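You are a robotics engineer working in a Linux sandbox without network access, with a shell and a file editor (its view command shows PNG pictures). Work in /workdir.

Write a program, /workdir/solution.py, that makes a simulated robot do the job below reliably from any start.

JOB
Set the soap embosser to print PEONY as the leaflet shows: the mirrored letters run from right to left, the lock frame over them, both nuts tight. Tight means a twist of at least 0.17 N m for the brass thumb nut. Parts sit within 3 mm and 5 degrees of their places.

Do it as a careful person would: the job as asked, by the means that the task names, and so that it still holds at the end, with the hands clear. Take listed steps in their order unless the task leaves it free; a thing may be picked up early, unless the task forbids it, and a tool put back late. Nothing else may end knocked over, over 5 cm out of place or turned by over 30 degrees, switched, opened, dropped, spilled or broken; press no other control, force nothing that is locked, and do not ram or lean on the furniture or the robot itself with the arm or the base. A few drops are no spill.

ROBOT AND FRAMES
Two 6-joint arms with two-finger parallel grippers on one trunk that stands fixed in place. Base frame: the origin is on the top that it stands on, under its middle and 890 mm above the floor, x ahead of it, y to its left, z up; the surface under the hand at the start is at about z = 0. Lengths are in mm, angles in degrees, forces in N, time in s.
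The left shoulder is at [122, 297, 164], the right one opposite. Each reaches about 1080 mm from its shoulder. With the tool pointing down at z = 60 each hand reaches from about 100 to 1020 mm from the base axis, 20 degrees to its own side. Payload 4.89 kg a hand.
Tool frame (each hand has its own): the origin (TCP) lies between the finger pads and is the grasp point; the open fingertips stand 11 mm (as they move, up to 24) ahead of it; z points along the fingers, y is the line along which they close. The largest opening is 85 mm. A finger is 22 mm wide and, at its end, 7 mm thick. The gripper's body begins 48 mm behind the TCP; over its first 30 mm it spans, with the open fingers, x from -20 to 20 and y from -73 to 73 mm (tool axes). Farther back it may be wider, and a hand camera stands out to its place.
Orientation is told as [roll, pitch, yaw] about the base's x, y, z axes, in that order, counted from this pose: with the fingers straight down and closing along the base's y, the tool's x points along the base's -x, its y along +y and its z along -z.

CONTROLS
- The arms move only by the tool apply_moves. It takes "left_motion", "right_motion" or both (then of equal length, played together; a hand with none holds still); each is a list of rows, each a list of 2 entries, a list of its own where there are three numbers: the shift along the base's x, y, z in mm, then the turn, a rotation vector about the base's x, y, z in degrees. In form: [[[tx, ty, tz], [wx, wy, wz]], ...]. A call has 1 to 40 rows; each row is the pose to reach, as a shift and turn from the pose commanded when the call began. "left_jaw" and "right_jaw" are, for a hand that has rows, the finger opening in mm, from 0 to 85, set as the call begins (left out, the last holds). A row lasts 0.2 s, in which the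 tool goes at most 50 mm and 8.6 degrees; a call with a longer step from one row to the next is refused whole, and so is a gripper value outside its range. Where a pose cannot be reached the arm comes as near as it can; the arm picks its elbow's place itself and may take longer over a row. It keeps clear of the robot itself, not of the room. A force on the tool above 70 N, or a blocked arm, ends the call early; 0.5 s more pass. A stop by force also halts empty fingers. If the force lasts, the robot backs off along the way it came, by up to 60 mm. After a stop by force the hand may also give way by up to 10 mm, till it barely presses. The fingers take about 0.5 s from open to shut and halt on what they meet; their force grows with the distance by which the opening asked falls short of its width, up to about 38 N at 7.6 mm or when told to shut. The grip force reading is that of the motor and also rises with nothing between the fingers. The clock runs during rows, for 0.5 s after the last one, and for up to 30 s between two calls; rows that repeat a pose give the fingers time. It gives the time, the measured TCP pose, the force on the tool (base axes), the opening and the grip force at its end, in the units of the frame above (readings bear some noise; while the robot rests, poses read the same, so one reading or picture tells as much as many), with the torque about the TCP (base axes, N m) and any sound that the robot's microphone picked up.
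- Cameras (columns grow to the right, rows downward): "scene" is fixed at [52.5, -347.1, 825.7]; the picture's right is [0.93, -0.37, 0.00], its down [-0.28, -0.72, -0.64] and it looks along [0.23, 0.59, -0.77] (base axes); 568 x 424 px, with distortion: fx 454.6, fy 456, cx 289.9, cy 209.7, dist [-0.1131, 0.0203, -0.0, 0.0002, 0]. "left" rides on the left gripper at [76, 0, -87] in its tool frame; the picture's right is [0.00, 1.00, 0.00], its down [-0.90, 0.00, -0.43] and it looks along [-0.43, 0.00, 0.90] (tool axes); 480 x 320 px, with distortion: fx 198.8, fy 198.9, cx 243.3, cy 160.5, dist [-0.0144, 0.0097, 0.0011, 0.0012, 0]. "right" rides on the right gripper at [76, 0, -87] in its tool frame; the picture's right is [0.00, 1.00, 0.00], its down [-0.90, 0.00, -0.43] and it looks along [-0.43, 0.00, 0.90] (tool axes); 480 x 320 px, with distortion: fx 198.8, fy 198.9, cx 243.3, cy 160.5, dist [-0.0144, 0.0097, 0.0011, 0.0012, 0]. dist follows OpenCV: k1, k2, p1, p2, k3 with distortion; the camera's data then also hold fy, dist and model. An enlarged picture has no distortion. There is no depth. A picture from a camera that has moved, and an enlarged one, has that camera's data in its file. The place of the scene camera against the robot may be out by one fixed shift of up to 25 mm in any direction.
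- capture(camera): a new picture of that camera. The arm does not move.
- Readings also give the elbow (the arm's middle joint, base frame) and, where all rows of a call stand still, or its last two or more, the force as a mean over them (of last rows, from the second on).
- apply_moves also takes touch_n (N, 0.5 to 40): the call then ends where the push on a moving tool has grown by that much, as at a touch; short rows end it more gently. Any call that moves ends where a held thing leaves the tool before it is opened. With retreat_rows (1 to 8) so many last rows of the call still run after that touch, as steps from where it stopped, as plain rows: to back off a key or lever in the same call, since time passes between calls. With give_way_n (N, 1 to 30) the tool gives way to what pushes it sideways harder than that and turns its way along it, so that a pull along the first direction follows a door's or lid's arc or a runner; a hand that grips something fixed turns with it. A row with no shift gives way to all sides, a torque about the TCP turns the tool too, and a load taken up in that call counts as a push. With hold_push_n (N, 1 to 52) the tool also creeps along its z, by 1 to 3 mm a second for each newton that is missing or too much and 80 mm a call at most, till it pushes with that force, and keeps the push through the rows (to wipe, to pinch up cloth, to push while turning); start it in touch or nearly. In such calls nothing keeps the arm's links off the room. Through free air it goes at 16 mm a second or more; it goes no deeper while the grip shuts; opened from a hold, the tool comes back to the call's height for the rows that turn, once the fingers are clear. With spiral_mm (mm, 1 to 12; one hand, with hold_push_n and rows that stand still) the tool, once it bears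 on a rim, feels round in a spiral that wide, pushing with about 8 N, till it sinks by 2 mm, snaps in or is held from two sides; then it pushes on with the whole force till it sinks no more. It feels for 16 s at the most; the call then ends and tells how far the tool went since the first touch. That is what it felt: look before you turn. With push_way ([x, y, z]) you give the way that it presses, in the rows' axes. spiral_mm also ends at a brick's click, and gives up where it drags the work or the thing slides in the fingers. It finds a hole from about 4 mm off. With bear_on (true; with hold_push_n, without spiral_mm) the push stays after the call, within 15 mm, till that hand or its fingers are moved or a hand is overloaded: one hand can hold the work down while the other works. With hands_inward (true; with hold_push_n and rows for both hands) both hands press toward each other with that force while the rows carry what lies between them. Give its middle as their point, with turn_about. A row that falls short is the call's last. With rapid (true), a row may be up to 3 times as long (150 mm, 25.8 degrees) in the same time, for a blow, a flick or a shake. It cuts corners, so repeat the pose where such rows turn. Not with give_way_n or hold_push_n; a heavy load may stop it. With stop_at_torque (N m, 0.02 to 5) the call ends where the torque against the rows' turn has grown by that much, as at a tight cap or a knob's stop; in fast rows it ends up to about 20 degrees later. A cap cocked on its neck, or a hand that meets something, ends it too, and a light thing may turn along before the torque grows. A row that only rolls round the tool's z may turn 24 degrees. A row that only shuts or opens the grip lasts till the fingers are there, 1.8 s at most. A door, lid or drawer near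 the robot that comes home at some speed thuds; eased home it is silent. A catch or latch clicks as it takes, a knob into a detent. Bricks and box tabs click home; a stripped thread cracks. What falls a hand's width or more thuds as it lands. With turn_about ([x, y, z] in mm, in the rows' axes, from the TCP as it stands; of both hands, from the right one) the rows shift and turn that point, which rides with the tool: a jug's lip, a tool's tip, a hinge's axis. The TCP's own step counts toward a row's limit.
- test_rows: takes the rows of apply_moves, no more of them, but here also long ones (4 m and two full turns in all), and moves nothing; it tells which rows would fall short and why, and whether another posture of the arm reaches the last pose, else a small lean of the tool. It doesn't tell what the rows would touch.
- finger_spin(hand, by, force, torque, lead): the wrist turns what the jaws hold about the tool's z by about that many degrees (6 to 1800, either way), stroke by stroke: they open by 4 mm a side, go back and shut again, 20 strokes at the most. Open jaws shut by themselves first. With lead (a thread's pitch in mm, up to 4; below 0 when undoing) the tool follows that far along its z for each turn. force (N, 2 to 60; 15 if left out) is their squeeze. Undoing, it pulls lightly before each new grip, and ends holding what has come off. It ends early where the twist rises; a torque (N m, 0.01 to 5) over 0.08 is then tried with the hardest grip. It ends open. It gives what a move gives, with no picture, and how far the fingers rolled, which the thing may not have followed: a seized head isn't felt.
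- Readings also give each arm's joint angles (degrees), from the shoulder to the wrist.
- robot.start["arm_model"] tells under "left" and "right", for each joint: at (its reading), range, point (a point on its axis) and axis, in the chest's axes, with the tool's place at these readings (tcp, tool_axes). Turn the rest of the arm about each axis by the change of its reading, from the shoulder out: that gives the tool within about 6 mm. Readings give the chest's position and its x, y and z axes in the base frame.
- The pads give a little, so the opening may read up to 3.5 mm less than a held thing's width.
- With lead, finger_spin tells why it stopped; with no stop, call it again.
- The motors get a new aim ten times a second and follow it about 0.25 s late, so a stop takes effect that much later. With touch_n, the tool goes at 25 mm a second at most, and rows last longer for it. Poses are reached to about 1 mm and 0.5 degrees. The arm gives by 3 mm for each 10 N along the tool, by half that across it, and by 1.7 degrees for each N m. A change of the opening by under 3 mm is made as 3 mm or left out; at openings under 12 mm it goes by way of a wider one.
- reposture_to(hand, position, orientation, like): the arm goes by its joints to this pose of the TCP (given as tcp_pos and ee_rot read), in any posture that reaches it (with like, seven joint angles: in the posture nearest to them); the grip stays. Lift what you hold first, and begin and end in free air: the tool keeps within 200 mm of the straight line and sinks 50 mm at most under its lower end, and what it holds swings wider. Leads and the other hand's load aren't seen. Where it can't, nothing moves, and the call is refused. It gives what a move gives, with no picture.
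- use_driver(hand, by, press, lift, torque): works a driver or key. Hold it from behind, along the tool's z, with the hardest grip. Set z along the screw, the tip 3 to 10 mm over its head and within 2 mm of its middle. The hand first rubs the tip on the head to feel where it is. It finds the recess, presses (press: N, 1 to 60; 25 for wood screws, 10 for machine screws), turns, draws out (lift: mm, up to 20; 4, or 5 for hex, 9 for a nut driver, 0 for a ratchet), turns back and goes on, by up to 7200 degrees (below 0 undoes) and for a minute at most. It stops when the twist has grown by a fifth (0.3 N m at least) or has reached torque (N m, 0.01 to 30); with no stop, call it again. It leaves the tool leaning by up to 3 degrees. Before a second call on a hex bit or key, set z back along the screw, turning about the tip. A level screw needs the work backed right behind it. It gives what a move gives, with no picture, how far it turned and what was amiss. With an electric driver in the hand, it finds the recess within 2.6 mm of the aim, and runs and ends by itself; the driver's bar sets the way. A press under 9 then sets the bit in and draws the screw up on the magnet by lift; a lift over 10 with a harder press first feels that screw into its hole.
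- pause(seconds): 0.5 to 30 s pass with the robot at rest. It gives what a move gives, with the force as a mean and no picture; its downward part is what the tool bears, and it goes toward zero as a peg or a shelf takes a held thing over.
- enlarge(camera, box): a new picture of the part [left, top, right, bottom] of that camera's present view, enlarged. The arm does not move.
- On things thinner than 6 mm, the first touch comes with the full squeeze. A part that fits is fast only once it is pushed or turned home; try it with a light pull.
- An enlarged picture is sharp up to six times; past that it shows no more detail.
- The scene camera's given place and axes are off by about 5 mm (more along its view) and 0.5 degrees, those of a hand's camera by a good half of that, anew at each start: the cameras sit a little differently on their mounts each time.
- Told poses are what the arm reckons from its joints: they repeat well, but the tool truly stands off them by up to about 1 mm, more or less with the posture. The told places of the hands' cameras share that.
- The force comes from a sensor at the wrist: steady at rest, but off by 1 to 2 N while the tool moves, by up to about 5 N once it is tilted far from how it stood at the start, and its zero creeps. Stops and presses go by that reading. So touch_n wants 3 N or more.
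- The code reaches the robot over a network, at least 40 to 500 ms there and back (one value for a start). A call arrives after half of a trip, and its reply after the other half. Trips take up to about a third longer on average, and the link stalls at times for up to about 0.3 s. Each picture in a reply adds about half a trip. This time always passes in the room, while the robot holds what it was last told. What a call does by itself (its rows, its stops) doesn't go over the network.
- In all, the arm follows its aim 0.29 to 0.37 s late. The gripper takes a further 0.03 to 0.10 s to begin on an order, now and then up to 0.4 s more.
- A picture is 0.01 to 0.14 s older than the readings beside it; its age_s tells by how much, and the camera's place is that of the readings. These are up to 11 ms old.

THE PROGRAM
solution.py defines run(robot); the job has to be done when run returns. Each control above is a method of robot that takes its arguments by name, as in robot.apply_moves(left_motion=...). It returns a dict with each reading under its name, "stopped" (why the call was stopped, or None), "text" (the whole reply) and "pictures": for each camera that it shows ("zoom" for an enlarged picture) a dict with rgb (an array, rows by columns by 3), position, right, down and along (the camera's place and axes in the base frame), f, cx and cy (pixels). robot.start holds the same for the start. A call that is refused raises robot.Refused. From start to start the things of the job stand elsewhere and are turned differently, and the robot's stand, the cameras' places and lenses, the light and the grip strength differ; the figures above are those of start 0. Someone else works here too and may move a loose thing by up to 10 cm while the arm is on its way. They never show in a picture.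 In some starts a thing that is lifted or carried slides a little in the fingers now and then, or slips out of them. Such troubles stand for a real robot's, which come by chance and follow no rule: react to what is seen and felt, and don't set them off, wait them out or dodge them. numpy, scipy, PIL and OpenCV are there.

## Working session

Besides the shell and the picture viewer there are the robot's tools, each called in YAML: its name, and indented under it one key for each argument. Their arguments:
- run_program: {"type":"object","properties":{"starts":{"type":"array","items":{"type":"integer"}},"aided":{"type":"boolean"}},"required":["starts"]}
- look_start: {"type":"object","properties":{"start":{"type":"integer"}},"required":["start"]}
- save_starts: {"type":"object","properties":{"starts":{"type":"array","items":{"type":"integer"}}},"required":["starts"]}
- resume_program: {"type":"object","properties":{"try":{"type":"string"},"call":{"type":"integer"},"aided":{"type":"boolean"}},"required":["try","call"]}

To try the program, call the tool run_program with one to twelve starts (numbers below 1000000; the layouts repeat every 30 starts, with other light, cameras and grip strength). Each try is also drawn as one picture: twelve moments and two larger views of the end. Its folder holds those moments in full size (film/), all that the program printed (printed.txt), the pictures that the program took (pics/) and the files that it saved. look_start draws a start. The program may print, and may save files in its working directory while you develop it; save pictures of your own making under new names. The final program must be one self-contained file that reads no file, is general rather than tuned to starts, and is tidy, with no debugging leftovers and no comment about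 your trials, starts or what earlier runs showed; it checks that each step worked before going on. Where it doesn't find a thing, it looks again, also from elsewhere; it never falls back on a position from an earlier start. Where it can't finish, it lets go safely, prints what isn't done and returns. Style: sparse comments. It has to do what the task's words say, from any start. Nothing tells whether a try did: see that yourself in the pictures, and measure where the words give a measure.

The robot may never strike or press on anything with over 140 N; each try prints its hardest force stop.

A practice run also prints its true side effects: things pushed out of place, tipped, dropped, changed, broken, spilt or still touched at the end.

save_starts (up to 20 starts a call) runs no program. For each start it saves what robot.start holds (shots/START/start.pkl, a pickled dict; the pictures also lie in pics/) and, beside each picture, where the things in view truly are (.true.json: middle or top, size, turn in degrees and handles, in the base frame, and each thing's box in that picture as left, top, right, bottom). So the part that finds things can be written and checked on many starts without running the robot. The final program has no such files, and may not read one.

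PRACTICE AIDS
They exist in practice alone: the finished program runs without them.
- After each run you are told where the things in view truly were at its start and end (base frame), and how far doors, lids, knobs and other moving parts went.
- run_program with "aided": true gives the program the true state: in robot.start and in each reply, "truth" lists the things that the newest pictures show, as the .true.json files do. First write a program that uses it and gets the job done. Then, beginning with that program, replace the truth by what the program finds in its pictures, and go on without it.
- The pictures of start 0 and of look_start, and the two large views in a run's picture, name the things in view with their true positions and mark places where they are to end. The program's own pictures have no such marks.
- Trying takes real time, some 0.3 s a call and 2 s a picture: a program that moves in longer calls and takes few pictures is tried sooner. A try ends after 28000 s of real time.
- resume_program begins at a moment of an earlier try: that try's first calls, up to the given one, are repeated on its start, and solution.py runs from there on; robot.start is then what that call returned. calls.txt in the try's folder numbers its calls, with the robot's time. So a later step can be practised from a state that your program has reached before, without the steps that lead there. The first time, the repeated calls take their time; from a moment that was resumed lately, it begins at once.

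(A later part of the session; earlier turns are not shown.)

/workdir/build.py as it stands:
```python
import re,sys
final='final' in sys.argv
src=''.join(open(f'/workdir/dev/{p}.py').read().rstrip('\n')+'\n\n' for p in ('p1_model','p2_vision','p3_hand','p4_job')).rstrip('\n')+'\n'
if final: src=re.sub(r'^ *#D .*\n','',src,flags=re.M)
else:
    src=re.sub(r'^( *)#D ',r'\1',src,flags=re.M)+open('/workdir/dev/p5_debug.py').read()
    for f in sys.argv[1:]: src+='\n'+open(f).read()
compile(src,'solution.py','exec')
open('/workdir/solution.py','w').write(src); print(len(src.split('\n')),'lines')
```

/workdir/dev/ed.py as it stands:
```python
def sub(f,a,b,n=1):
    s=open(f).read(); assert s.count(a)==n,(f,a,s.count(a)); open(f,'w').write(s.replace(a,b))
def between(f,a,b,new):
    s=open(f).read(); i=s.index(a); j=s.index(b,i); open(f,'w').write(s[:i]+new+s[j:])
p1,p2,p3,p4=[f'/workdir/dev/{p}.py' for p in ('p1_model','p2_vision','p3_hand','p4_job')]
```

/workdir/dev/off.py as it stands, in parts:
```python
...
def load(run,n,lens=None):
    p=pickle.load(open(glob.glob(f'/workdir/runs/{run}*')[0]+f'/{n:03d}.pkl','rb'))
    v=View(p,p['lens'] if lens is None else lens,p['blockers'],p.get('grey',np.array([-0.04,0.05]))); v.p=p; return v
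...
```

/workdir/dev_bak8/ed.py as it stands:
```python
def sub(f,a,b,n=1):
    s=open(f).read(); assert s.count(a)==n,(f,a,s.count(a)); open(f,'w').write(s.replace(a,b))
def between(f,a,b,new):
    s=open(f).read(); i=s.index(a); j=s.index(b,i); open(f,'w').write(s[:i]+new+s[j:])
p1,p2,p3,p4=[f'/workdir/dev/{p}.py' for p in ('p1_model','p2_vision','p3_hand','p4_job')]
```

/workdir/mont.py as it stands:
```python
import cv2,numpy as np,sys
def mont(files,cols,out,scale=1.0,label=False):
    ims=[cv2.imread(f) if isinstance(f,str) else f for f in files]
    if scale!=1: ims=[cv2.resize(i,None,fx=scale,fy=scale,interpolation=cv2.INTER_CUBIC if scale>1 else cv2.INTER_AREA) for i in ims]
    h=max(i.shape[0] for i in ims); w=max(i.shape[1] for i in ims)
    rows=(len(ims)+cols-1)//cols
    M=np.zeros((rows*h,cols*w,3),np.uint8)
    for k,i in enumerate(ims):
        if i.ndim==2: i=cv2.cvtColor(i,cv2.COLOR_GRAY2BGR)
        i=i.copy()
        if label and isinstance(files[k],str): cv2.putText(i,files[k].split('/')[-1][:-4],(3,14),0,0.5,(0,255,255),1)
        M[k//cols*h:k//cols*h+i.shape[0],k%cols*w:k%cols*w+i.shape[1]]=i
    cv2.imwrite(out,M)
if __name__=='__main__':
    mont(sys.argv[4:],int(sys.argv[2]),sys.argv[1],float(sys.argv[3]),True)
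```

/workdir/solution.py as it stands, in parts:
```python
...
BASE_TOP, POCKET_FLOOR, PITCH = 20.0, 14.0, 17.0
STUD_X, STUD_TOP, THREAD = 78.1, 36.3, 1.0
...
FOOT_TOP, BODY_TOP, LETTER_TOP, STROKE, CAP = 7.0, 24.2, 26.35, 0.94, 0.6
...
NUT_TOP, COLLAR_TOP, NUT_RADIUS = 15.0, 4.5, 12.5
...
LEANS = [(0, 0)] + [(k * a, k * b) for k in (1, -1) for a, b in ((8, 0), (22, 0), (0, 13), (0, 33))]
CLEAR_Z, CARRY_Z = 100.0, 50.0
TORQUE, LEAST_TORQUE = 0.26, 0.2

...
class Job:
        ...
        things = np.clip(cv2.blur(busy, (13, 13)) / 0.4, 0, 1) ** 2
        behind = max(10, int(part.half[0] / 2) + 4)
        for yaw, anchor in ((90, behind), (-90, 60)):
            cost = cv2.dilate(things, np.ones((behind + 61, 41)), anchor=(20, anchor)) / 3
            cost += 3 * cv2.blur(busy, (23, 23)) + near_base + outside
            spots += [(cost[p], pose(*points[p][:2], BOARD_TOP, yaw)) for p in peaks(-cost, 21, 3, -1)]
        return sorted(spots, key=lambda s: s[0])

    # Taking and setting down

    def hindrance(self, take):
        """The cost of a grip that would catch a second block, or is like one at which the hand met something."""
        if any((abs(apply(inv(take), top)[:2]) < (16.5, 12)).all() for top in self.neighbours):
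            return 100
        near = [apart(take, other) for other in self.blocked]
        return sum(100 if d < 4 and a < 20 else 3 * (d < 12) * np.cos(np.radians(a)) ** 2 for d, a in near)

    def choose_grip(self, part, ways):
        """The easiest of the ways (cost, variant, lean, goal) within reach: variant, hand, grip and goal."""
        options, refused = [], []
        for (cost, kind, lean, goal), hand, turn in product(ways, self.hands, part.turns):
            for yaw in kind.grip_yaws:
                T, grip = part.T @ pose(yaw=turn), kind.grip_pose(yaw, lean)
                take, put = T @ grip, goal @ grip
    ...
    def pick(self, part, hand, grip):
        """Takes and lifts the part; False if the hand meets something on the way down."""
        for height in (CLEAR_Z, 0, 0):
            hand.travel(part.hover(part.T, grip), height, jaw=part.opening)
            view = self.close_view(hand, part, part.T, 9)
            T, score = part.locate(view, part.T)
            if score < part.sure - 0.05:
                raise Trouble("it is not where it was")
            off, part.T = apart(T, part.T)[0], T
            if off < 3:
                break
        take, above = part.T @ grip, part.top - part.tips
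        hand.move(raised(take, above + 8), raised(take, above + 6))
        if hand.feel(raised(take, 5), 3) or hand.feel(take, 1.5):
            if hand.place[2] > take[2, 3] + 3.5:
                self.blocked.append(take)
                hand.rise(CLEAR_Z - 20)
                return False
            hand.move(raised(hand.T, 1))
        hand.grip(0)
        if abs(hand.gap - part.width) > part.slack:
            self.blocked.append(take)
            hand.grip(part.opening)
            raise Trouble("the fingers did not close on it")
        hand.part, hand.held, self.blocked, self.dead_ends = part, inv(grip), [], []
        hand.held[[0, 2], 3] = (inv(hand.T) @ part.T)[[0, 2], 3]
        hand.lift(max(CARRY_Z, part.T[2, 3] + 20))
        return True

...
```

View /workdir/pics/m.png

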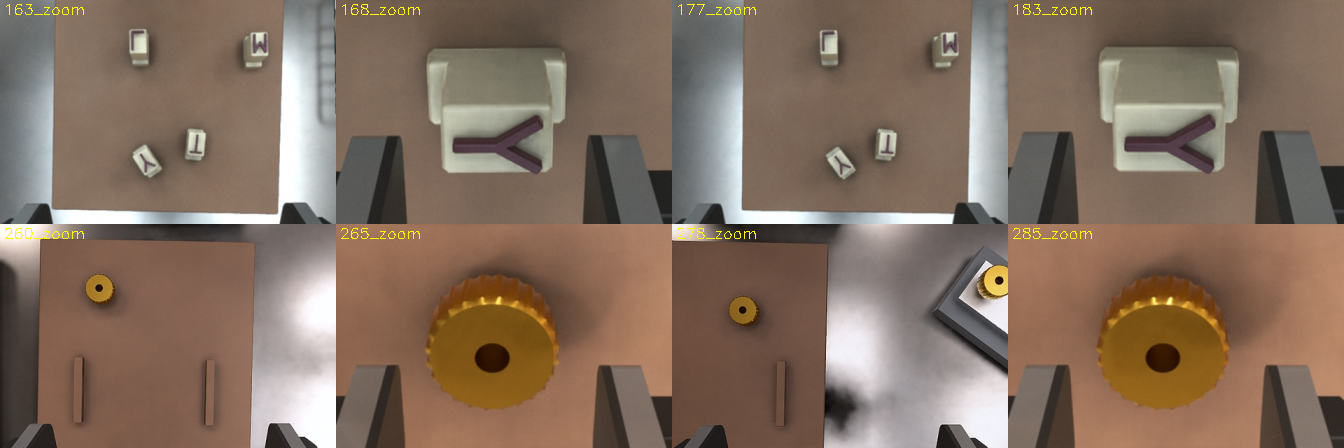

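```bash
cd /workdir; grep -n "CARRY_Z\|CLEAR_Z" dev/*.py | grep -v "^dev/[etmv]" ; cat > /tmp/e.py <<'E'
exec(open('/workdir/dev/ed.py').read())
sub(p4,'CLEAR_Z, CARRY_Z = 100.0, 50.0\n','CLEAR_Z, LOOK_Z, HEADROOM = 100.0, 85.0, 17.0\n')
s=open(p4).read().replace('CLEAR_Z - 20','LOOK_Z').replace('CARRY_Z','self.carry_z'); open(p4,'w').write(s)
sub(p4,'''    # Taking and setting down

''','''    # Taking and setting down

    @property
    def carry_z(self):
        """The height of a carried part's underside: clear of all that stands on the base, even if it slides."""
        return HEADROOM + (STUD_TOP + NUT_TOP if self.built.nuts else POCKET_FLOOR + LETTER_TOP)

''')
x='/workdir/dev/x_drop.py'; s=open(x).read().replace('CARRY_Z','self.carry_z'); open(x,'w').write(s)
E
python /tmp/e.py; python build.py final; diff final_v2.py solution.py; awk 'length>120' solution.py
```

```text
dev/p4_job.py:6:CLEAR_Z, CARRY_Z = 100.0, 50.0
dev/p4_job.py:261:                hand.travel(pose(370, y, 170, 0, 25), CLEAR_Z, jaw=85)
dev/p4_job.py:284:            hand.travel(pose(*self.base[:2, 3], z, 0.5 * easy + yaw), CLEAR_Z - 35, jaw=85)
dev/p4_job.py:441:        for height in (CLEAR_Z, 0, 0):
dev/p4_job.py:457:                hand.rise(CLEAR_Z - 20)
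dev/p4_job.py:469:        hand.lift(max(CARRY_Z, part.T[2, 3] + 20))
dev/p4_job.py:497:        hand.lift(CARRY_Z)
dev/p4_job.py:555:        self.swing(hand, self.vantage(hand, raised(seat, CARRY_Z - seat[2, 3]) @ inv(hand.held)))
dev/p4_job.py:566:        hand.lift(CARRY_Z - 3)
dev/p4_job.py:567:        above = raised(seat, CARRY_Z - seat[2, 3]) @ inv(hand.held)
dev/p4_job.py:610:            hand.lift(CARRY_Z)
dev/p4_job.py:616:        hand.rise(CLEAR_Z - 20)
dev/p4_job.py:676:        self.use(hand).travel(raised(grip, 30), CLEAR_Z - 20, jaw=nut.opening)
dev/p4_job.py:703:        self.hand.rise(CLEAR_Z - 20)
dev/x_drop.py:7:        seat=self.base@part.seat; goal=raised(seat,CARRY_Z-seat[2,3])@inv(hand.held)
dev/x_tq.py:12:            j.use(hand).travel(raised(grip, 30), CLEAR_Z - 20, jaw=nut.opening)
1457 lines
744c744
< CLEAR_Z, CARRY_Z = 100.0, 50.0
---
> CLEAR_Z, LOOK_Z, HEADROOM = 100.0, 85.0, 17.0
1135a1136,1140
>     @property
>     def carry_z(self):
>         """The height of a carried part's underside: clear of all that stands on the base, even if it slides."""
>         return HEADROOM + (STUD_TOP + NUT_TOP if self.built.nuts else POCKET_FLOOR + LETTER_TOP)
> 
1183c1188
<                 hand.rise(CLEAR_Z - 20)
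---
>                 hand.rise(LOOK_Z)
1193c1198
<         hand.lift(max(CARRY_Z, part.T[2, 3] + 20))
---
>         hand.lift(max(self.carry_z, part.T[2, 3] + 20))
1221c1226
<         hand.lift(CARRY_Z)
---
>         hand.lift(self.carry_z)
1277c1282
<         self.swing(hand, self.vantage(hand, raised(seat, CARRY_Z - seat[2, 3]) @ inv(hand.held)))
---
>         self.swing(hand, self.vantage(hand, raised(seat, self.carry_z - seat[2, 3]) @ inv(hand.held)))
1288,1289c1293,1294
<         hand.lift(CARRY_Z - 3)
<         above = raised(seat, CARRY_Z - seat[2, 3]) @ inv(hand.held)
---
>         hand.lift(self.carry_z - 3)
>         above = raised(seat, self.carry_z - seat[2, 3]) @ inv(hand.held)
1328c1333
<             hand.lift(CARRY_Z)
---
>             hand.lift(self.carry_z)
1334c1339
<         hand.rise(CLEAR_Z - 20)
---
>         hand.rise(LOOK_Z)
1392c1397
<         self.use(hand).travel(raised(grip, 30), CLEAR_Z - 20, jaw=nut.opening)
---
>         self.use(hand).travel(raised(grip, 30), LOOK_Z, jaw=nut.opening)
1419c1424
<         self.hand.rise(CLEAR_Z - 20)
---
>         self.hand.rise(LOOK_Z)
```

```bash
cd /workdir; cp -r dev dev_bak9; cp solution.py final_v3.py
```

```text
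(no output)
```

run_program:
  starts: [92,122,124,126,128,131,132,134,135,137,146,147]

```text
start 92: the program ran to its end; ended at 1104 s after 351 calls; force stops 0; side effects: none; picture: runs/045_start92/film.png
truly, at the start (base frame, mm): embosser base middle [354.0, 12.0, 18.0], turned 84.0 degrees; letter p block middle [344.0, 229.0, 21.0], turned -89.0 degrees; letter e block middle [297.0, 347.0, 21.0], turned -28.0 degrees; letter o block middle [305.0, 238.0, 21.0], turned 28.0 degrees; letter n block middle [337.0, 373.0, 21.0], turned -84.0 degrees; letter y block middle [342.0, 277.0, 21.0], turned -85.0 degrees; lock frame middle [348.0, -254.0, 19.0], turned -88.0 degrees; brass thumb nut middle [257.0, -217.0, 16.0], turned -88.0 degrees; brass thumb nut middle [275.0, -312.0, 16.0], turned -117.0 degrees; soap loaf middle [579.0, -161.0, 49.0], turned 14.0 degrees; soap loaf middle [608.0, -254.0, 49.0], turned 14.0 degrees; soap embosser leaflet middle [532.0, 200.0, 133.0], turned -86.0 degrees; scrap tub middle [650.0, -490.0, 40.0], turned -87.0 degrees; soap crumb middle [620.0, -495.0, 6.0], turned 150.0 degrees; lock frame board middle [308.0, -256.0, 8.0], turned -88.0 degrees; sponge middle [550.0, 730.0, 16.0]
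truly, at the end (base frame, mm): embosser base middle [351.0, 13.0, 18.0], turned 84.0 degrees; letter p block middle [348.0, -21.0, 27.0], turned -96.0 degrees; letter e block middle [349.0, -4.0, 27.0], turned -96.0 degrees; letter o block middle [351.0, 13.0, 27.0], turned -96.0 degrees; letter n block middle [353.0, 30.0, 27.0], turned 84.0 degrees; letter y block middle [354.0, 47.0, 27.0], turned -96.0 degrees; lock frame middle [351.0, 13.0, 25.0], turned -96.0 degrees; brass thumb nut middle [342.0, -65.0, 36.0], turned 105.0 degrees; brass thumb nut middle [360.0, 90.0, 37.0], turned 157.0 degrees
While setting the letter N: it slipped out of the fingers
While setting the letter N: it slipped out of the fingers
The embosser is set to PEONY and both nuts are tight.

start 122: the program ran to its end; ended at 790 s after 264 calls; force stops 0; side effects: none; picture: runs/045_start122/film.png
truly, at the start (base frame, mm): embosser base middle [354.0, 12.0, 18.0], turned 84.0 degrees; letter p block middle [344.0, 229.0, 21.0], turned -89.0 degrees; letter e block middle [297.0, 347.0, 21.0], turned -28.0 degrees; letter o block middle [305.0, 238.0, 21.0], turned 28.0 degrees; letter n block middle [337.0, 373.0, 21.0], turned -84.0 degrees; letter y block middle [342.0, 277.0, 21.0], turned -85.0 degrees; lock frame middle [348.0, -254.0, 19.0], turned -88.0 degrees; brass thumb nut middle [257.0, -217.0, 16.0], turned -88.0 degrees; brass thumb nut middle [275.0, -312.0, 16.0], turned -117.0 degrees; soap embosser leaflet middle [532.0, 200.0, 133.0], turned -86.0 degrees; soap loaf middle [579.0, -161.0, 49.0], turned 14.0 degrees; letter t block middle [339.0, 325.0, 21.0], turned -91.0 degrees; soap loaf middle [608.0, -254.0, 49.0],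 turned 14.0 degrees; letter board middle [301.0, 299.0, 4.0], turned -87.0 degrees; letter l block middle [262.0, 273.0, 21.0], turned -85.0 degrees; letter m block middle [257.0, 369.0, 21.0], turned -84.0 degrees
truly, at the end (base frame, mm): embosser base middle [352.0, 13.0, 18.0], turned 84.0 degrees; letter p block middle [349.0, -21.0, 27.0], turned -96.0 degrees; letter e block middle [351.0, -4.0, 27.0], turned -96.0 degrees; letter o block middle [353.0, 13.0, 27.0], turned -96.0 degrees; letter n block middle [354.0, 30.0, 27.0], turned 84.0 degrees; letter y block middle [356.0, 46.0, 27.0], turned -97.0 degrees; lock frame middle [353.0, 12.0, 25.0], turned -96.0 degrees; brass thumb nut middle [344.0, -65.0, 36.0], turned 112.0 degrees; brass thumb nut middle [361.0, 90.0, 37.0], turned 158.0 degrees
truly, parts that move: soap box flap turns from 0 (shut) to 135 (open) degrees: 135 at the start, 135 to 135 on the way, 135 at the end
The embosser is set to PEONY and both nuts are tight.

start 124: the program ran to its end; ended at 930 s after 271 calls; force stops 0; side effects: none; picture: runs/045_start124/film.png
truly, at the start (base frame, mm): embosser base middle [278.0, -41.0, 18.0], turned 82.0 degrees; letter p block middle [315.0, 265.0, 21.0], turned -174.0 degrees; letter e block middle [309.0, 187.0, 21.0], turned -19.0 degrees; letter o block middle [273.0, 178.0, 21.0], turned -93.0 degrees; letter n block middle [277.0, 269.0, 21.0], turned -74.0 degrees; letter y block middle [353.0, 225.0, 21.0], turned -89.0 degrees; lock frame middle [345.0, -314.0, 19.0], turned -90.0 degrees; brass thumb nut middle [280.0, -243.0, 16.0], turned -80.0 degrees; brass thumb nut middle [246.0, -383.0, 16.0], turned 135.0 degrees; soap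 embosser leaflet middle [572.0, 113.0, 133.0], turned -96.0 degrees; soap loaf middle [579.0, -211.0, 49.0], turned 14.0 degrees; soap loaf middle [608.0, -304.0, 49.0], turned 14.0 degrees; lock frame board middle [305.0, -313.0, 8.0], turned -90.0 degrees; letter t block middle [354.0, 273.0, 21.0], turned -95.0 degrees; letter board middle [314.0, 250.0, 4.0], turned -91.0 degrees; letter l block middle [273.0, 226.0, 21.0], turned -89.0 degrees
truly, at the end (base frame, mm): embosser base middle [274.0, -40.0, 18.0], turned 83.0 degrees; letter p block middle [271.0, -73.0, 27.0], turned -97.0 degrees; letter e block middle [273.0, -57.0, 27.0], turned -97.0 degrees; letter o block middle [275.0, -40.0, 27.0], turned -97.0 degrees; letter n block middle [277.0, -23.0, 27.0], turned -97.0 degrees; letter y block middle [279.0, -7.0, 27.0], turned -97.0 degrees; lock frame middle [275.0, -40.0, 25.0], turned 83.0 degrees; brass thumb nut middle [265.0, -117.0, 36.0], turned 99.0 degrees; brass thumb nut middle [284.0, 37.0, 37.0], turned -31.0 degrees
truly, parts that move: soap box flap turns from 0 (shut) to 135 (open) degrees: 135 at the start, 135 to 135 on the way, 135 at the end
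While setting the letter Y: it is not where it was
The embosser is set to PEONY and both nuts are tight.

start 126: the program ran to its end; ended at 882 s after 289 calls; force stops 0; side effects: none; picture: runs/045_start126/film.png
truly, at the start (base frame, mm): embosser base middle [290.0, 40.0, 18.0], turned -80.0 degrees; letter p block middle [354.0, 229.0, 21.0], turned -84.0 degrees; letter e block middle [292.0, 370.0, 21.0], turned -15.0 degrees; letter o block middle [275.0, 217.0, 21.0], turned -84.0 degrees; letter n block middle [333.0, 371.0, 21.0], turned -79.0 degrees; letter y block middle [349.0, 291.0, 21.0], turned 96.0 degrees; lock frame middle [362.0, -252.0, 19.0], turned -85.0 degrees; brass thumb nut middle [276.0, -205.0, 16.0], turned -27.0 degrees; brass thumb nut middle [321.0, -321.0, 16.0], turned -169.0 degrees; soap embosser leaflet middle [555.0, 173.0, 133.0], turned -92.0 degrees; soap loaf middle [579.0, -161.0, 49.0], turned 14.0 degrees; soap loaf middle [608.0, -254.0, 49.0], turned 14.0 degrees; letter t block middle [340.0, 324.0, 21.0], turned -86.0 degrees; lock frame board middle [322.0, -255.0, 8.0], turned -85.0 degrees; letter board middle [304.0, 294.0, 4.0], turned -82.0 degrees
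truly, at the end (base frame, mm): embosser base middle [288.0, 39.0, 18.0], turned -80.0 degrees; letter p block middle [294.0, 6.0, 27.0], turned -80.0 degrees; letter e block middle [291.0, 23.0, 27.0], turned -80.0 degrees; letter o block middle [288.0, 39.0, 27.0], turned -79.0 degrees; letter n block middle [285.0, 56.0, 27.0], turned 100.0 degrees; letter y block middle [282.0, 73.0, 27.0], turned -80.0 degrees; lock frame middle [288.0, 39.0, 25.0], turned -80.0 degrees; brass thumb nut middle [301.0, -38.0, 36.0], turned 123.0 degrees; brass thumb nut middle [275.0, 116.0, 37.0], turned 80.0 degrees
truly, parts that move: soap box flap turns from 0 (shut) to 135 (open) degrees: 135 at the start, 135 to 135 on the way, 135 at the end
While setting the letter Y: it slipped out of the fingers
While starting the nut at the P end: it slipped out of the fingers
The embosser is set to PEONY and both nuts are tight.

start 128: the program ran to its end; ended at 719 s after 258 calls; force stops 0; side effects: none; picture: runs/045_start128/film.png
truly, at the start (base frame, mm): embosser base middle [295.0, 55.0, 18.0], turned 110.0 degrees; letter p block middle [349.0, 216.0, 21.0], turned -98.0 degrees; letter e block middle [314.0, 256.0, 21.0], turned -15.0 degrees; letter o block middle [250.0, 228.0, 21.0], turned 119.0 degrees; letter n block middle [297.0, 313.0, 21.0], turned 102.0 degrees; letter y block middle [354.0, 264.0, 21.0], turned -94.0 degrees; lock frame middle [357.0, -230.0, 19.0], turned -91.0 degrees; brass thumb nut middle [287.0, -177.0, 16.0], turned -122.0 degrees; brass thumb nut middle [275.0, -295.0, 16.0], turned -34.0 degrees; soap loaf middle [608.0, -254.0, 49.0], turned 14.0 degrees; soap loaf middle [579.0, -161.0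, 49.0], turned 14.0 degrees; soap embosser leaflet middle [565.0, 150.0, 133.0], turned -90.0 degrees; soap crumb middle [631.0, -465.0, 6.0], turned 70.0 degrees; scrap tub middle [650.0, -490.0, 40.0], turned -87.0 degrees; soap crumb middle [620.0, -495.0, 6.0], turned 150.0 degrees; letter t block middle [358.0, 311.0, 21.0], turned -100.0 degrees
truly, at the end (base frame, mm): embosser base middle [293.0, 54.0, 18.0], turned 109.0 degrees; letter p block middle [304.0, 23.0, 27.0], turned -71.0 degrees; letter e block middle [298.0, 39.0, 27.0], turned -71.0 degrees; letter o block middle [293.0, 55.0, 27.0], turned 109.0 degrees; letter n block middle [287.0, 71.0, 27.0], turned 109.0 degrees; letter y block middle [281.0, 87.0, 27.0], turned -71.0 degrees; lock frame middle [293.0, 55.0, 25.0], turned 109.0 degrees; brass thumb nut middle [318.0, -19.0, 36.0], turned 45.0 degrees; brass thumb nut middle [267.0, 128.0, 37.0], turned -118.0 degrees
truly, parts that move: soap box flap turns from 0 (shut) to 135 (open) degrees: 135 at the start, 135 to 135 on the way, 135 at the end
The embosser is set to PEONY and both nuts are tight.

start 131: the program ran to its end; ended at 815 s after 266 calls; force stops 0; side effects: none; picture: runs/045_start131/film.png
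truly, at the start (base frame, mm): embosser base middle [273.0, 184.0, 18.0], turned 173.0 degrees; letter p block middle [337.0, 331.0, 21.0], turned 75.0 degrees; letter e block middle [265.0, 419.0, 21.0], turned -94.0 degrees; letter o block middle [265.0, 323.0, 21.0], turned -92.0 degrees; letter n block middle [345.0, 467.0, 21.0], turned -87.0 degrees; letter y block middle [356.0, 379.0, 21.0], turned -121.0 degrees; lock frame middle [354.0, -144.0, 19.0], turned -86.0 degrees; brass thumb nut middle [259.0, -82.0, 16.0], turned 77.0 degrees; brass thumb nut middle [290.0, -153.0, 16.0], turned -95.0 degrees; soap embosser leaflet middle [551.0, 294.0, 133.0], turned -90.0 degrees; letter t block middle [345.0, 419.0, 21.0], turned -94.0 degrees; letter m block middle [265.0, 467.0, 21.0], turned -87.0 degrees; letter board middle [305.0, 395.0, 4.0], turned -90.0 degrees; letter l block middle [265.0, 371.0, 21.0], turned -88.0 degrees; soap loaf middle [579.0, -61.0, 49.0], turned 14.0 degrees; wire drying rack middle [254.0, 656.0, 11.0], turned -89.0 degrees
truly, at the end (base frame, mm): embosser base middle [272.0, 185.0, 18.0], turned 173.0 degrees; letter p block middle [306.0, 181.0, 27.0], turned -7.0 degrees; letter e block middle [289.0, 183.0, 27.0], turned -7.0 degrees; letter o block middle [272.0, 185.0, 27.0], turned 173.0 degrees; letter n block middle [255.0, 187.0, 27.0], turned 173.0 degrees; letter y block middle [239.0, 189.0, 27.0], turned -7.0 degrees; lock frame middle [273.0, 186.0, 25.0], turned -7.0 degrees; brass thumb nut middle [350.0, 175.0, 36.0], turned -76.0 degrees; brass thumb nut middle [195.0, 195.0, 37.0], turned -163.0 degrees
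truly, parts that move: soap box flap turns from 0 (shut) to 135 (open) degrees: 135 at the start, 135 to 135 on the way, 135 at the end
The embosser is set to PEONY and both nuts are tight.

start 132: the program ran to its end; ended at 782 s after 273 calls; force stops 0; side effects: none; picture: runs/045_start132/film.png
truly, at the start (base frame, mm): embosser base middle [257.0, 42.0, 18.0], turned 10.0 degrees; letter p block middle [342.0, 222.0, 21.0], turned -97.0 degrees; letter e block middle [285.0, 313.0, 21.0], turned -39.0 degrees; letter o block middle [262.0, 229.0, 21.0], turned -97.0 degrees; letter n block middle [316.0, 375.0, 21.0], turned 104.0 degrees; letter y block middle [358.0, 282.0, 21.0], turned 84.0 degrees; lock frame middle [360.0, -232.0, 19.0], turned -95.0 degrees; brass thumb nut middle [274.0, -184.0, 16.0], turned -95.0 degrees; brass thumb nut middle [292.0, -292.0, 16.0], turned -177.0 degrees; soap loaf middle [579.0, -161.0, 49.0], turned 14.0 degrees; soap loaf middle [608.0, -254.0, 49.0], turned 14.0 degrees; soap embosser leaflet middle [561.0, 158.0, 133.0], turned -87.0 degrees; lock frame board middle [320.0, -229.0, 8.0], turned -95.0 degrees; letter t block middle [351.0, 317.0, 21.0], turned -99.0 degrees; scrap tub middle [650.0, -490.0, 40.0], turned -87.0 degrees; sponge middle [550.0, 730.0, 16.0]
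truly, at the end (base frame, mm): embosser base middle [257.0, 39.0, 18.0], turned 10.0 degrees; letter p block middle [224.0, 33.0, 27.0], turned -170.0 degrees; letter e block middle [240.0, 36.0, 27.0], turned -170.0 degrees; letter o block middle [257.0, 39.0, 27.0], turned 10.0 degrees; letter n block middle [273.0, 42.0, 27.0], turned 10.0 degrees; letter y block middle [291.0, 45.0, 27.0], turned -170.0 degrees; lock frame middle [257.0, 39.0, 25.0], turned -170.0 degrees; brass thumb nut middle [180.0, 26.0, 36.0], turned -156.0 degrees; brass thumb nut middle [334.0, 53.0, 37.0], turned -171.0 degrees
The embosser is set to PEONY and both nuts are tight.

start 134: the program ran to its end; ended at 920 s after 418 calls; force stops 0; side effects: none; picture: runs/045_start134/film.png
truly, at the start (base frame, mm): embosser base middle [298.0, -130.0, 18.0], turned -174.0 degrees; letter p block middle [358.0, 134.0, 21.0], turned -88.0 degrees; letter e block middle [272.0, 224.0, 21.0], turned -90.0 degrees; letter o block middle [278.0, 129.0, 21.0], turned -88.0 degrees; letter n block middle [336.0, 271.0, 21.0], turned 162.0 degrees; letter y block middle [311.0, 162.0, 21.0], turned -179.0 degrees; lock frame middle [331.0, -338.0, 19.0], turned -83.0 degrees; soap embosser leaflet middle [548.0, 38.0, 133.0], turned -86.0 degrees; soap loaf middle [608.0, -354.0, 49.0], turned 14.0 degrees; soap loaf middle [579.0, -261.0, 49.0], turned 14.0 degrees; soap box flap middle [555.0, -748.0, 117.0], turned to 135.0 degrees (shut 0.0, open 135.0); scrap tub middle [650.0, -590.0, 40.0], turned -87.0 degrees; letter t block middle [352.0, 229.0, 21.0], turned -90.0 degrees; lock frame board middle [292.0, -344.0, 8.0], turned -83.0 degrees; letter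 board middle [314.0, 203.0, 4.0], turned -86.0 degrees; letter l block middle [275.0, 176.0, 21.0], turned -84.0 degrees
truly, at the end (base frame, mm): embosser base middle [297.0, -131.0, 18.0], turned -174.0 degrees; letter p block middle [264.0, -134.0, 27.0], turned -173.0 degrees; letter e block middle [280.0, -132.0, 27.0], turned -174.0 degrees; letter o block middle [298.0, -131.0, 27.0], turned -174.0 degrees; letter n block middle [314.0, -129.0, 27.0], turned -173.0 degrees; letter y block middle [331.0, -127.0, 27.0], turned -173.0 degrees; lock frame middle [298.0, -131.0, 25.0], turned 6.0 degrees; brass thumb nut middle [220.0, -139.0, 42.0], turned 76.0 degrees; brass thumb nut middle [359.0, -134.0, 42.0], turned -59.0 degrees
truly, parts that move: soap box flap turns from 0 (shut) to 135 (open) degrees: 135 at the start, 135 to 135 on the way, 135 at the end
While starting the nut at the Y end: it slipped out of the fingers
While starting the nut at the Y end: it slipped out of the fingers
While starting the nut at the Y end: it was not found
While starting the nut at the Y end: it was not found
While starting the nut at the Y end: it was not found
Not done: starting the nut at the Y end; tightening the nut at the P end; tightening the nut at the Y end

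start 135: the program ran to its end; ended at 894 s after 284 calls; force stops 0; side effects: none; picture: runs/045_start135/film.png
truly, at the start (base frame, mm): embosser base middle [345.0, -12.0, 18.0], turned -107.0 degrees; letter p block middle [302.0, 351.0, 21.0], turned -21.0 degrees; letter e block middle [258.0, 310.0, 21.0], turned -143.0 degrees; letter o block middle [265.0, 223.0, 21.0], turned -92.0 degrees; letter n block middle [362.0, 275.0, 21.0], turned -68.0 degrees; letter y block middle [307.0, 228.0, 21.0], turned 130.0 degrees; lock frame middle [355.0, -261.0, 19.0], turned -100.0 degrees; brass thumb nut middle [301.0, -216.0, 16.0], turned 100.0 degrees; brass thumb nut middle [276.0, -314.0, 16.0], turned 137.0 degrees; soap embosser leaflet middle [573.0, 165.0, 133.0], turned -94.0 degrees; soap loaf middle [608.0, -254.0, 49.0], turned 14.0 degrees; soap loaf middle [579.0, -161.0, 49.0], turned 14.0 degrees; lock frame board middle [315.0, -254.0, 8.0], turned -100.0 degrees; letter t block middle [345.0, 319.0, 21.0], turned -94.0 degrees; letter board middle [305.0, 295.0, 4.0], turned -90.0 degrees; scrap tub middle [650.0, -490.0, 40.0], turned -87.0 degrees
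truly, at the end (base frame, mm): embosser base middle [342.0, -10.0, 18.0], turned -106.0 degrees; letter p block middle [333.0, -43.0, 27.0], turned -106.0 degrees; letter e block middle [338.0, -27.0, 27.0], turned -106.0 degrees; letter o block middle [343.0, -10.0, 27.0], turned -107.0 degrees; letter n block middle [348.0, 6.0, 27.0], turned -106.0 degrees; letter y block middle [352.0, 22.0, 27.0], turned -106.0 degrees; lock frame middle [343.0, -11.0, 25.0], turned -106.0 degrees; brass thumb nut middle [320.0, -85.0, 36.0], turned -72.0 degrees; brass thumb nut middle [364.0, 64.0, 37.0], turned 28.0 degrees
truly, parts that move: soap box flap turns from 0 (shut) to 135 (open) degrees: 135 at the start, 135 to 135 on the way, 135 at the end
While setting the letter N: it is not where it was
The embosser is set to PEONY and both nuts are tight.

start 137: the program ran to its end; ended at 793 s after 284 calls; force stops 0; side effects: none; picture: runs/045_start137/film.png
truly, at the start (base frame, mm): embosser base middle [269.0, 2.0, 18.0], turned -110.0 degrees; letter p block middle [335.0, 218.0, 21.0], turned -96.0 degrees; letter e block middle [263.0, 320.0, 21.0], turned -98.0 degrees; letter o block middle [256.0, 224.0, 21.0], turned -96.0 degrees; letter n block middle [346.0, 362.0, 21.0], turned -91.0 degrees; letter y block middle [341.0, 254.0, 21.0], turned 35.0 degrees; lock frame middle [353.0, -241.0, 19.0], turned -83.0 degrees; brass thumb nut middle [259.0, -213.0, 16.0], turned -83.0 degrees; brass thumb nut middle [305.0, -306.0, 16.0], turned -126.0 degrees; soap loaf middle [579.0, -161.0, 49.0], turned 14.0 degrees; soap loaf middle [608.0, -254.0, 49.0], turned 14.0 degrees; soap embosser leaflet middle [554.0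, 170.0, 133.0], turned -86.0 degrees; lock frame board middle [314.0, -246.0, 8.0], turned -83.0 degrees; letter t block middle [343.0, 314.0, 21.0], turned -98.0 degrees; scrap tub middle [650.0, -490.0, 40.0], turned -87.0 degrees; letter board middle [301.0, 293.0, 4.0], turned -94.0 degrees
truly, at the end (base frame, mm): embosser base middle [267.0, 2.0, 18.0], turned -111.0 degrees; letter p block middle [255.0, -30.0, 27.0], turned -111.0 degrees; letter e block middle [261.0, -14.0, 27.0], turned -111.0 degrees; letter o block middle [267.0, 2.0, 27.0], turned -111.0 degrees; letter n block middle [273.0, 18.0, 27.0], turned 69.0 degrees; letter y block middle [279.0, 34.0, 27.0], turned -111.0 degrees; lock frame middle [267.0, 1.0, 25.0], turned -111.0 degrees; brass thumb nut middle [294.0, 75.0, 37.0], turned 178.0 degrees; brass thumb nut middle [239.0, -71.0, 36.0], turned 76.0 degrees
While setting the letter P: it is not where it was
The embosser is set to PEONY and both nuts are tight.

start 146: the program ran to its end; ended at 826 s after 308 calls; force stops 0; side effects: none; picture: runs/045_start146/film.png
truly, at the start (base frame, mm): embosser base middle [251.0, 120.0, 18.0], turned 41.0 degrees; letter p block middle [250.0, 316.0, 21.0], turned 54.0 degrees; letter e block middle [342.0, 465.0, 21.0], turned -176.0 degrees; letter o block middle [289.0, 329.0, 21.0], turned -27.0 degrees; letter n block middle [313.0, 467.0, 21.0], turned -176.0 degrees; letter y block middle [303.0, 421.0, 21.0], turned -170.0 degrees; lock frame middle [332.0, -154.0, 19.0], turned -89.0 degrees; brass thumb nut middle [273.0, -80.0, 16.0], turned -134.0 degrees; brass thumb nut middle [245.0, -140.0, 16.0], turned 175.0 degrees; soap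 loaf middle [579.0, -61.0, 49.0], turned 14.0 degrees; soap embosser leaflet middle [562.0, 248.0, 133.0], turned -82.0 degrees; lock frame board middle [292.0, -154.0, 8.0], turned -89.0 degrees; wire drying rack middle [254.0, 656.0, 11.0], turned -89.0 degrees; soap loaf middle [608.0, -154.0, 49.0], turned 14.0 degrees
truly, at the end (base frame, mm): embosser base middle [251.0, 120.0, 18.0], turned 41.0 degrees; letter p block middle [226.0, 97.0, 27.0], turned -139.0 degrees; letter e block middle [239.0, 108.0, 27.0], turned -139.0 degrees; letter o block middle [251.0, 119.0, 27.0], turned 41.0 degrees; letter n block middle [264.0, 131.0, 27.0], turned 41.0 degrees; letter y block middle [277.0, 142.0, 27.0], turned -139.0 degrees; lock frame middle [251.0, 119.0, 25.0], turned -139.0 degrees; brass thumb nut middle [310.0, 171.0, 37.0], turned 84.0 degrees; brass thumb nut middle [193.0, 68.0, 36.0], turned 126.0 degrees
While setting the letter P: it is not where it was
The embosser is set to PEONY and both nuts are tight.

start 147: the program ran to its end; ended at 785 s after 276 calls; force stops 0; side effects: none; picture: runs/045_start147/film.png
truly, at the start (base frame, mm): embosser base middle [270.0, -50.0, 18.0], turned -43.0 degrees; letter p block middle [339.0, 124.0, 21.0], turned -89.0 degrees; letter e block middle [274.0, 222.0, 21.0], turned 57.0 degrees; letter o block middle [260.0, 119.0, 21.0], turned -89.0 degrees; letter n block middle [322.0, 267.0, 21.0], turned -150.0 degrees; letter y block middle [351.0, 164.0, 21.0], turned -112.0 degrees; lock frame middle [337.0, -365.0, 19.0], turned -91.0 degrees; brass thumb nut middle [279.0, -297.0, 16.0], turned -55.0 degrees; brass thumb nut middle [257.0, -423.0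, 16.0], turned -36.0 degrees; soap embosser leaflet middle [560.0, 80.0, 133.0], turned -91.0 degrees; soap loaf middle [608.0, -354.0, 49.0], turned 14.0 degrees; soap loaf middle [579.0, -261.0, 49.0], turned 14.0 degrees; letter t block middle [334.0, 220.0, 21.0], turned -91.0 degrees; scrap tub middle [650.0, -590.0, 40.0], turned -87.0 degrees; letter board middle [296.0, 193.0, 4.0], turned -87.0 degrees; soap box flap middle [555.0, -748.0, 117.0], turned to 135.0 degrees (shut 0.0, open 135.0)
truly, at the end (base frame, mm): embosser base middle [270.0, -49.0, 18.0], turned -43.0 degrees; letter p block middle [295.0, -71.0, 27.0], turned -43.0 degrees; letter e block middle [282.0, -60.0, 27.0], turned -43.0 degrees; letter o block middle [270.0, -48.0, 27.0], turned -43.0 degrees; letter n block middle [258.0, -37.0, 27.0], turned 137.0 degrees; letter y block middle [245.0, -25.0, 27.0], turned -43.0 degrees; lock frame middle [271.0, -48.0, 25.0], turned -43.0 degrees; brass thumb nut middle [327.0, -102.0, 36.0], turned 172.0 degrees; brass thumb nut middle [213.0, 5.0, 37.0], turned -156.0 degrees
truly, parts that move: soap box flap turns from 0 (shut) to 135 (open) degrees: 135 at the start, 135 to 135 on the way, 135 at the end
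The embosser is set to PEONY and both nuts are tight.
```

```bash
cd /workdir; python3 - <<'E'
import json,glob,re
fs=sorted(glob.glob(f'runs/045_start134/pics/*_zoom.json'))
print(' '.join(f"{f.split('/')[-1][:3]}:{[round(v) for v in json.load(open(f))['position']]}f{json.load(open(f))['f']:.0f}" for f in fs[50:125]))
E
```

```text
192:[337, -412, 280]f234 193:[337, -412, 280]f509 197:[322, -264, 147]f232 204:[222, -141, 168]f212 205:[222, -141, 168]f233 214:[222, -139, 172]f248 216:[222, -139, 171]f238 220:[337, -411, 281]f412 221:[337, -411, 281]f1128 225:[244, -232, 149]f821 233:[179, -166, 175]f794 234:[179, -166, 175]f259 250:[337, -411, 280]f410 251:[337, -411, 280]f1109 256:[220, -292, 149]f1109 268:[337, -260, 281]f407 269:[337, -260, 281]f453 270:[337, -260, 281]f415 271:[337, -260, 281]f1128 272:[337, -260, 281]f1043 276:[169, -252, 149]f1109 285:[336, -121, 282]f423 286:[336, -121, 282]f470 287:[336, -121, 282]f428 288:[336, -121, 282]f1010 289:[336, -121, 282]f1101 290:[336, -121, 282]f1170 291:[336, -121, 282]f1176 292:[336, -121, 282]f1191 293:[336, -121, 282]f1101 298:[337, -321, 280]f411 299:[337, -321, 281]f456 300:[337, -321, 281]f417 301:[337, -321, 280]f1090 303:[337, 78, 280]f407 304:[337, 78, 280]f453 305:[337, 78, 280]f417 306:[337, 78, 280]f1162 307:[337, 78, 280]f1128 311:[336, 278, 283]f424 313:[337, 478, 282]f421 315:[337, -21, 282]f427 316:[337, -21, 282]f472 317:[337, -21, 282]f428 318:[337, -21, 282]f996 319:[337, -21, 282]f1164 320:[337, -21, 282]f1179 321:[337, -21, 282]f1170 322:[337, -21, 282]f1098 326:[338, -221, 281]f408 327:[337, -221, 281]f453 328:[337, -221, 281]f417 329:[337, -221, 281]f971 330:[337, -221, 281]f1151 331:[337, -221, 281]f1155 332:[337, -221, 281]f1049 333:[337, -221, 281]f1155 334:[337, -221, 281]f1155 335:[337,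 -221, 281]f1049 338:[336, 178, 282]f424 339:[336, 178, 282]f469 340:[336, 178, 282]f431 344:[337, -421, 281]f412 345:[337, -421, 281]f456 346:[337, -421, 281]f417 349:[336, 378, 282]f421 350:[336, 378, 282]f470 351:[336, 378, 282]f426 352:[336, 378, 282]f1189 354:[337, 380, 282]f424 355:[337, 380, 282]f473 356:[337, 380, 282]f430 358:[337, 177, 282]f424 359:[337, 177, 282]f473 360:[337, 177, 282]f428
```

View /workdir/runs/045_start134/film.png

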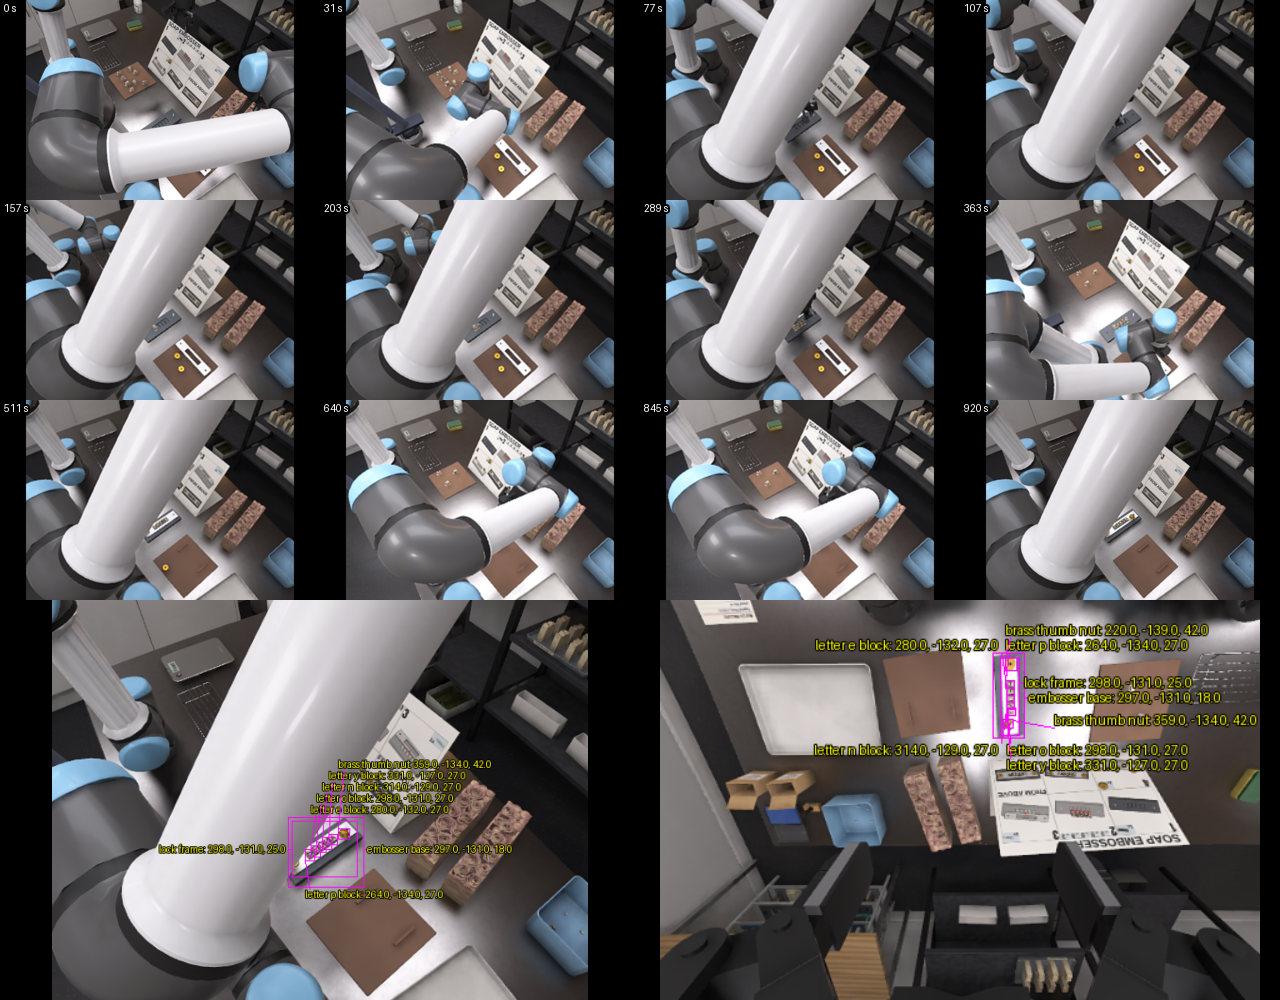

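```bash
cd /workdir; P=runs/045_start134/pics; python mont.py pics/m.png 3 0.9 $(for n in 287 288 289 290 291 292 293 319 330; do echo $P/${n}_zoom.png; done)
```

```text
(no output)
```

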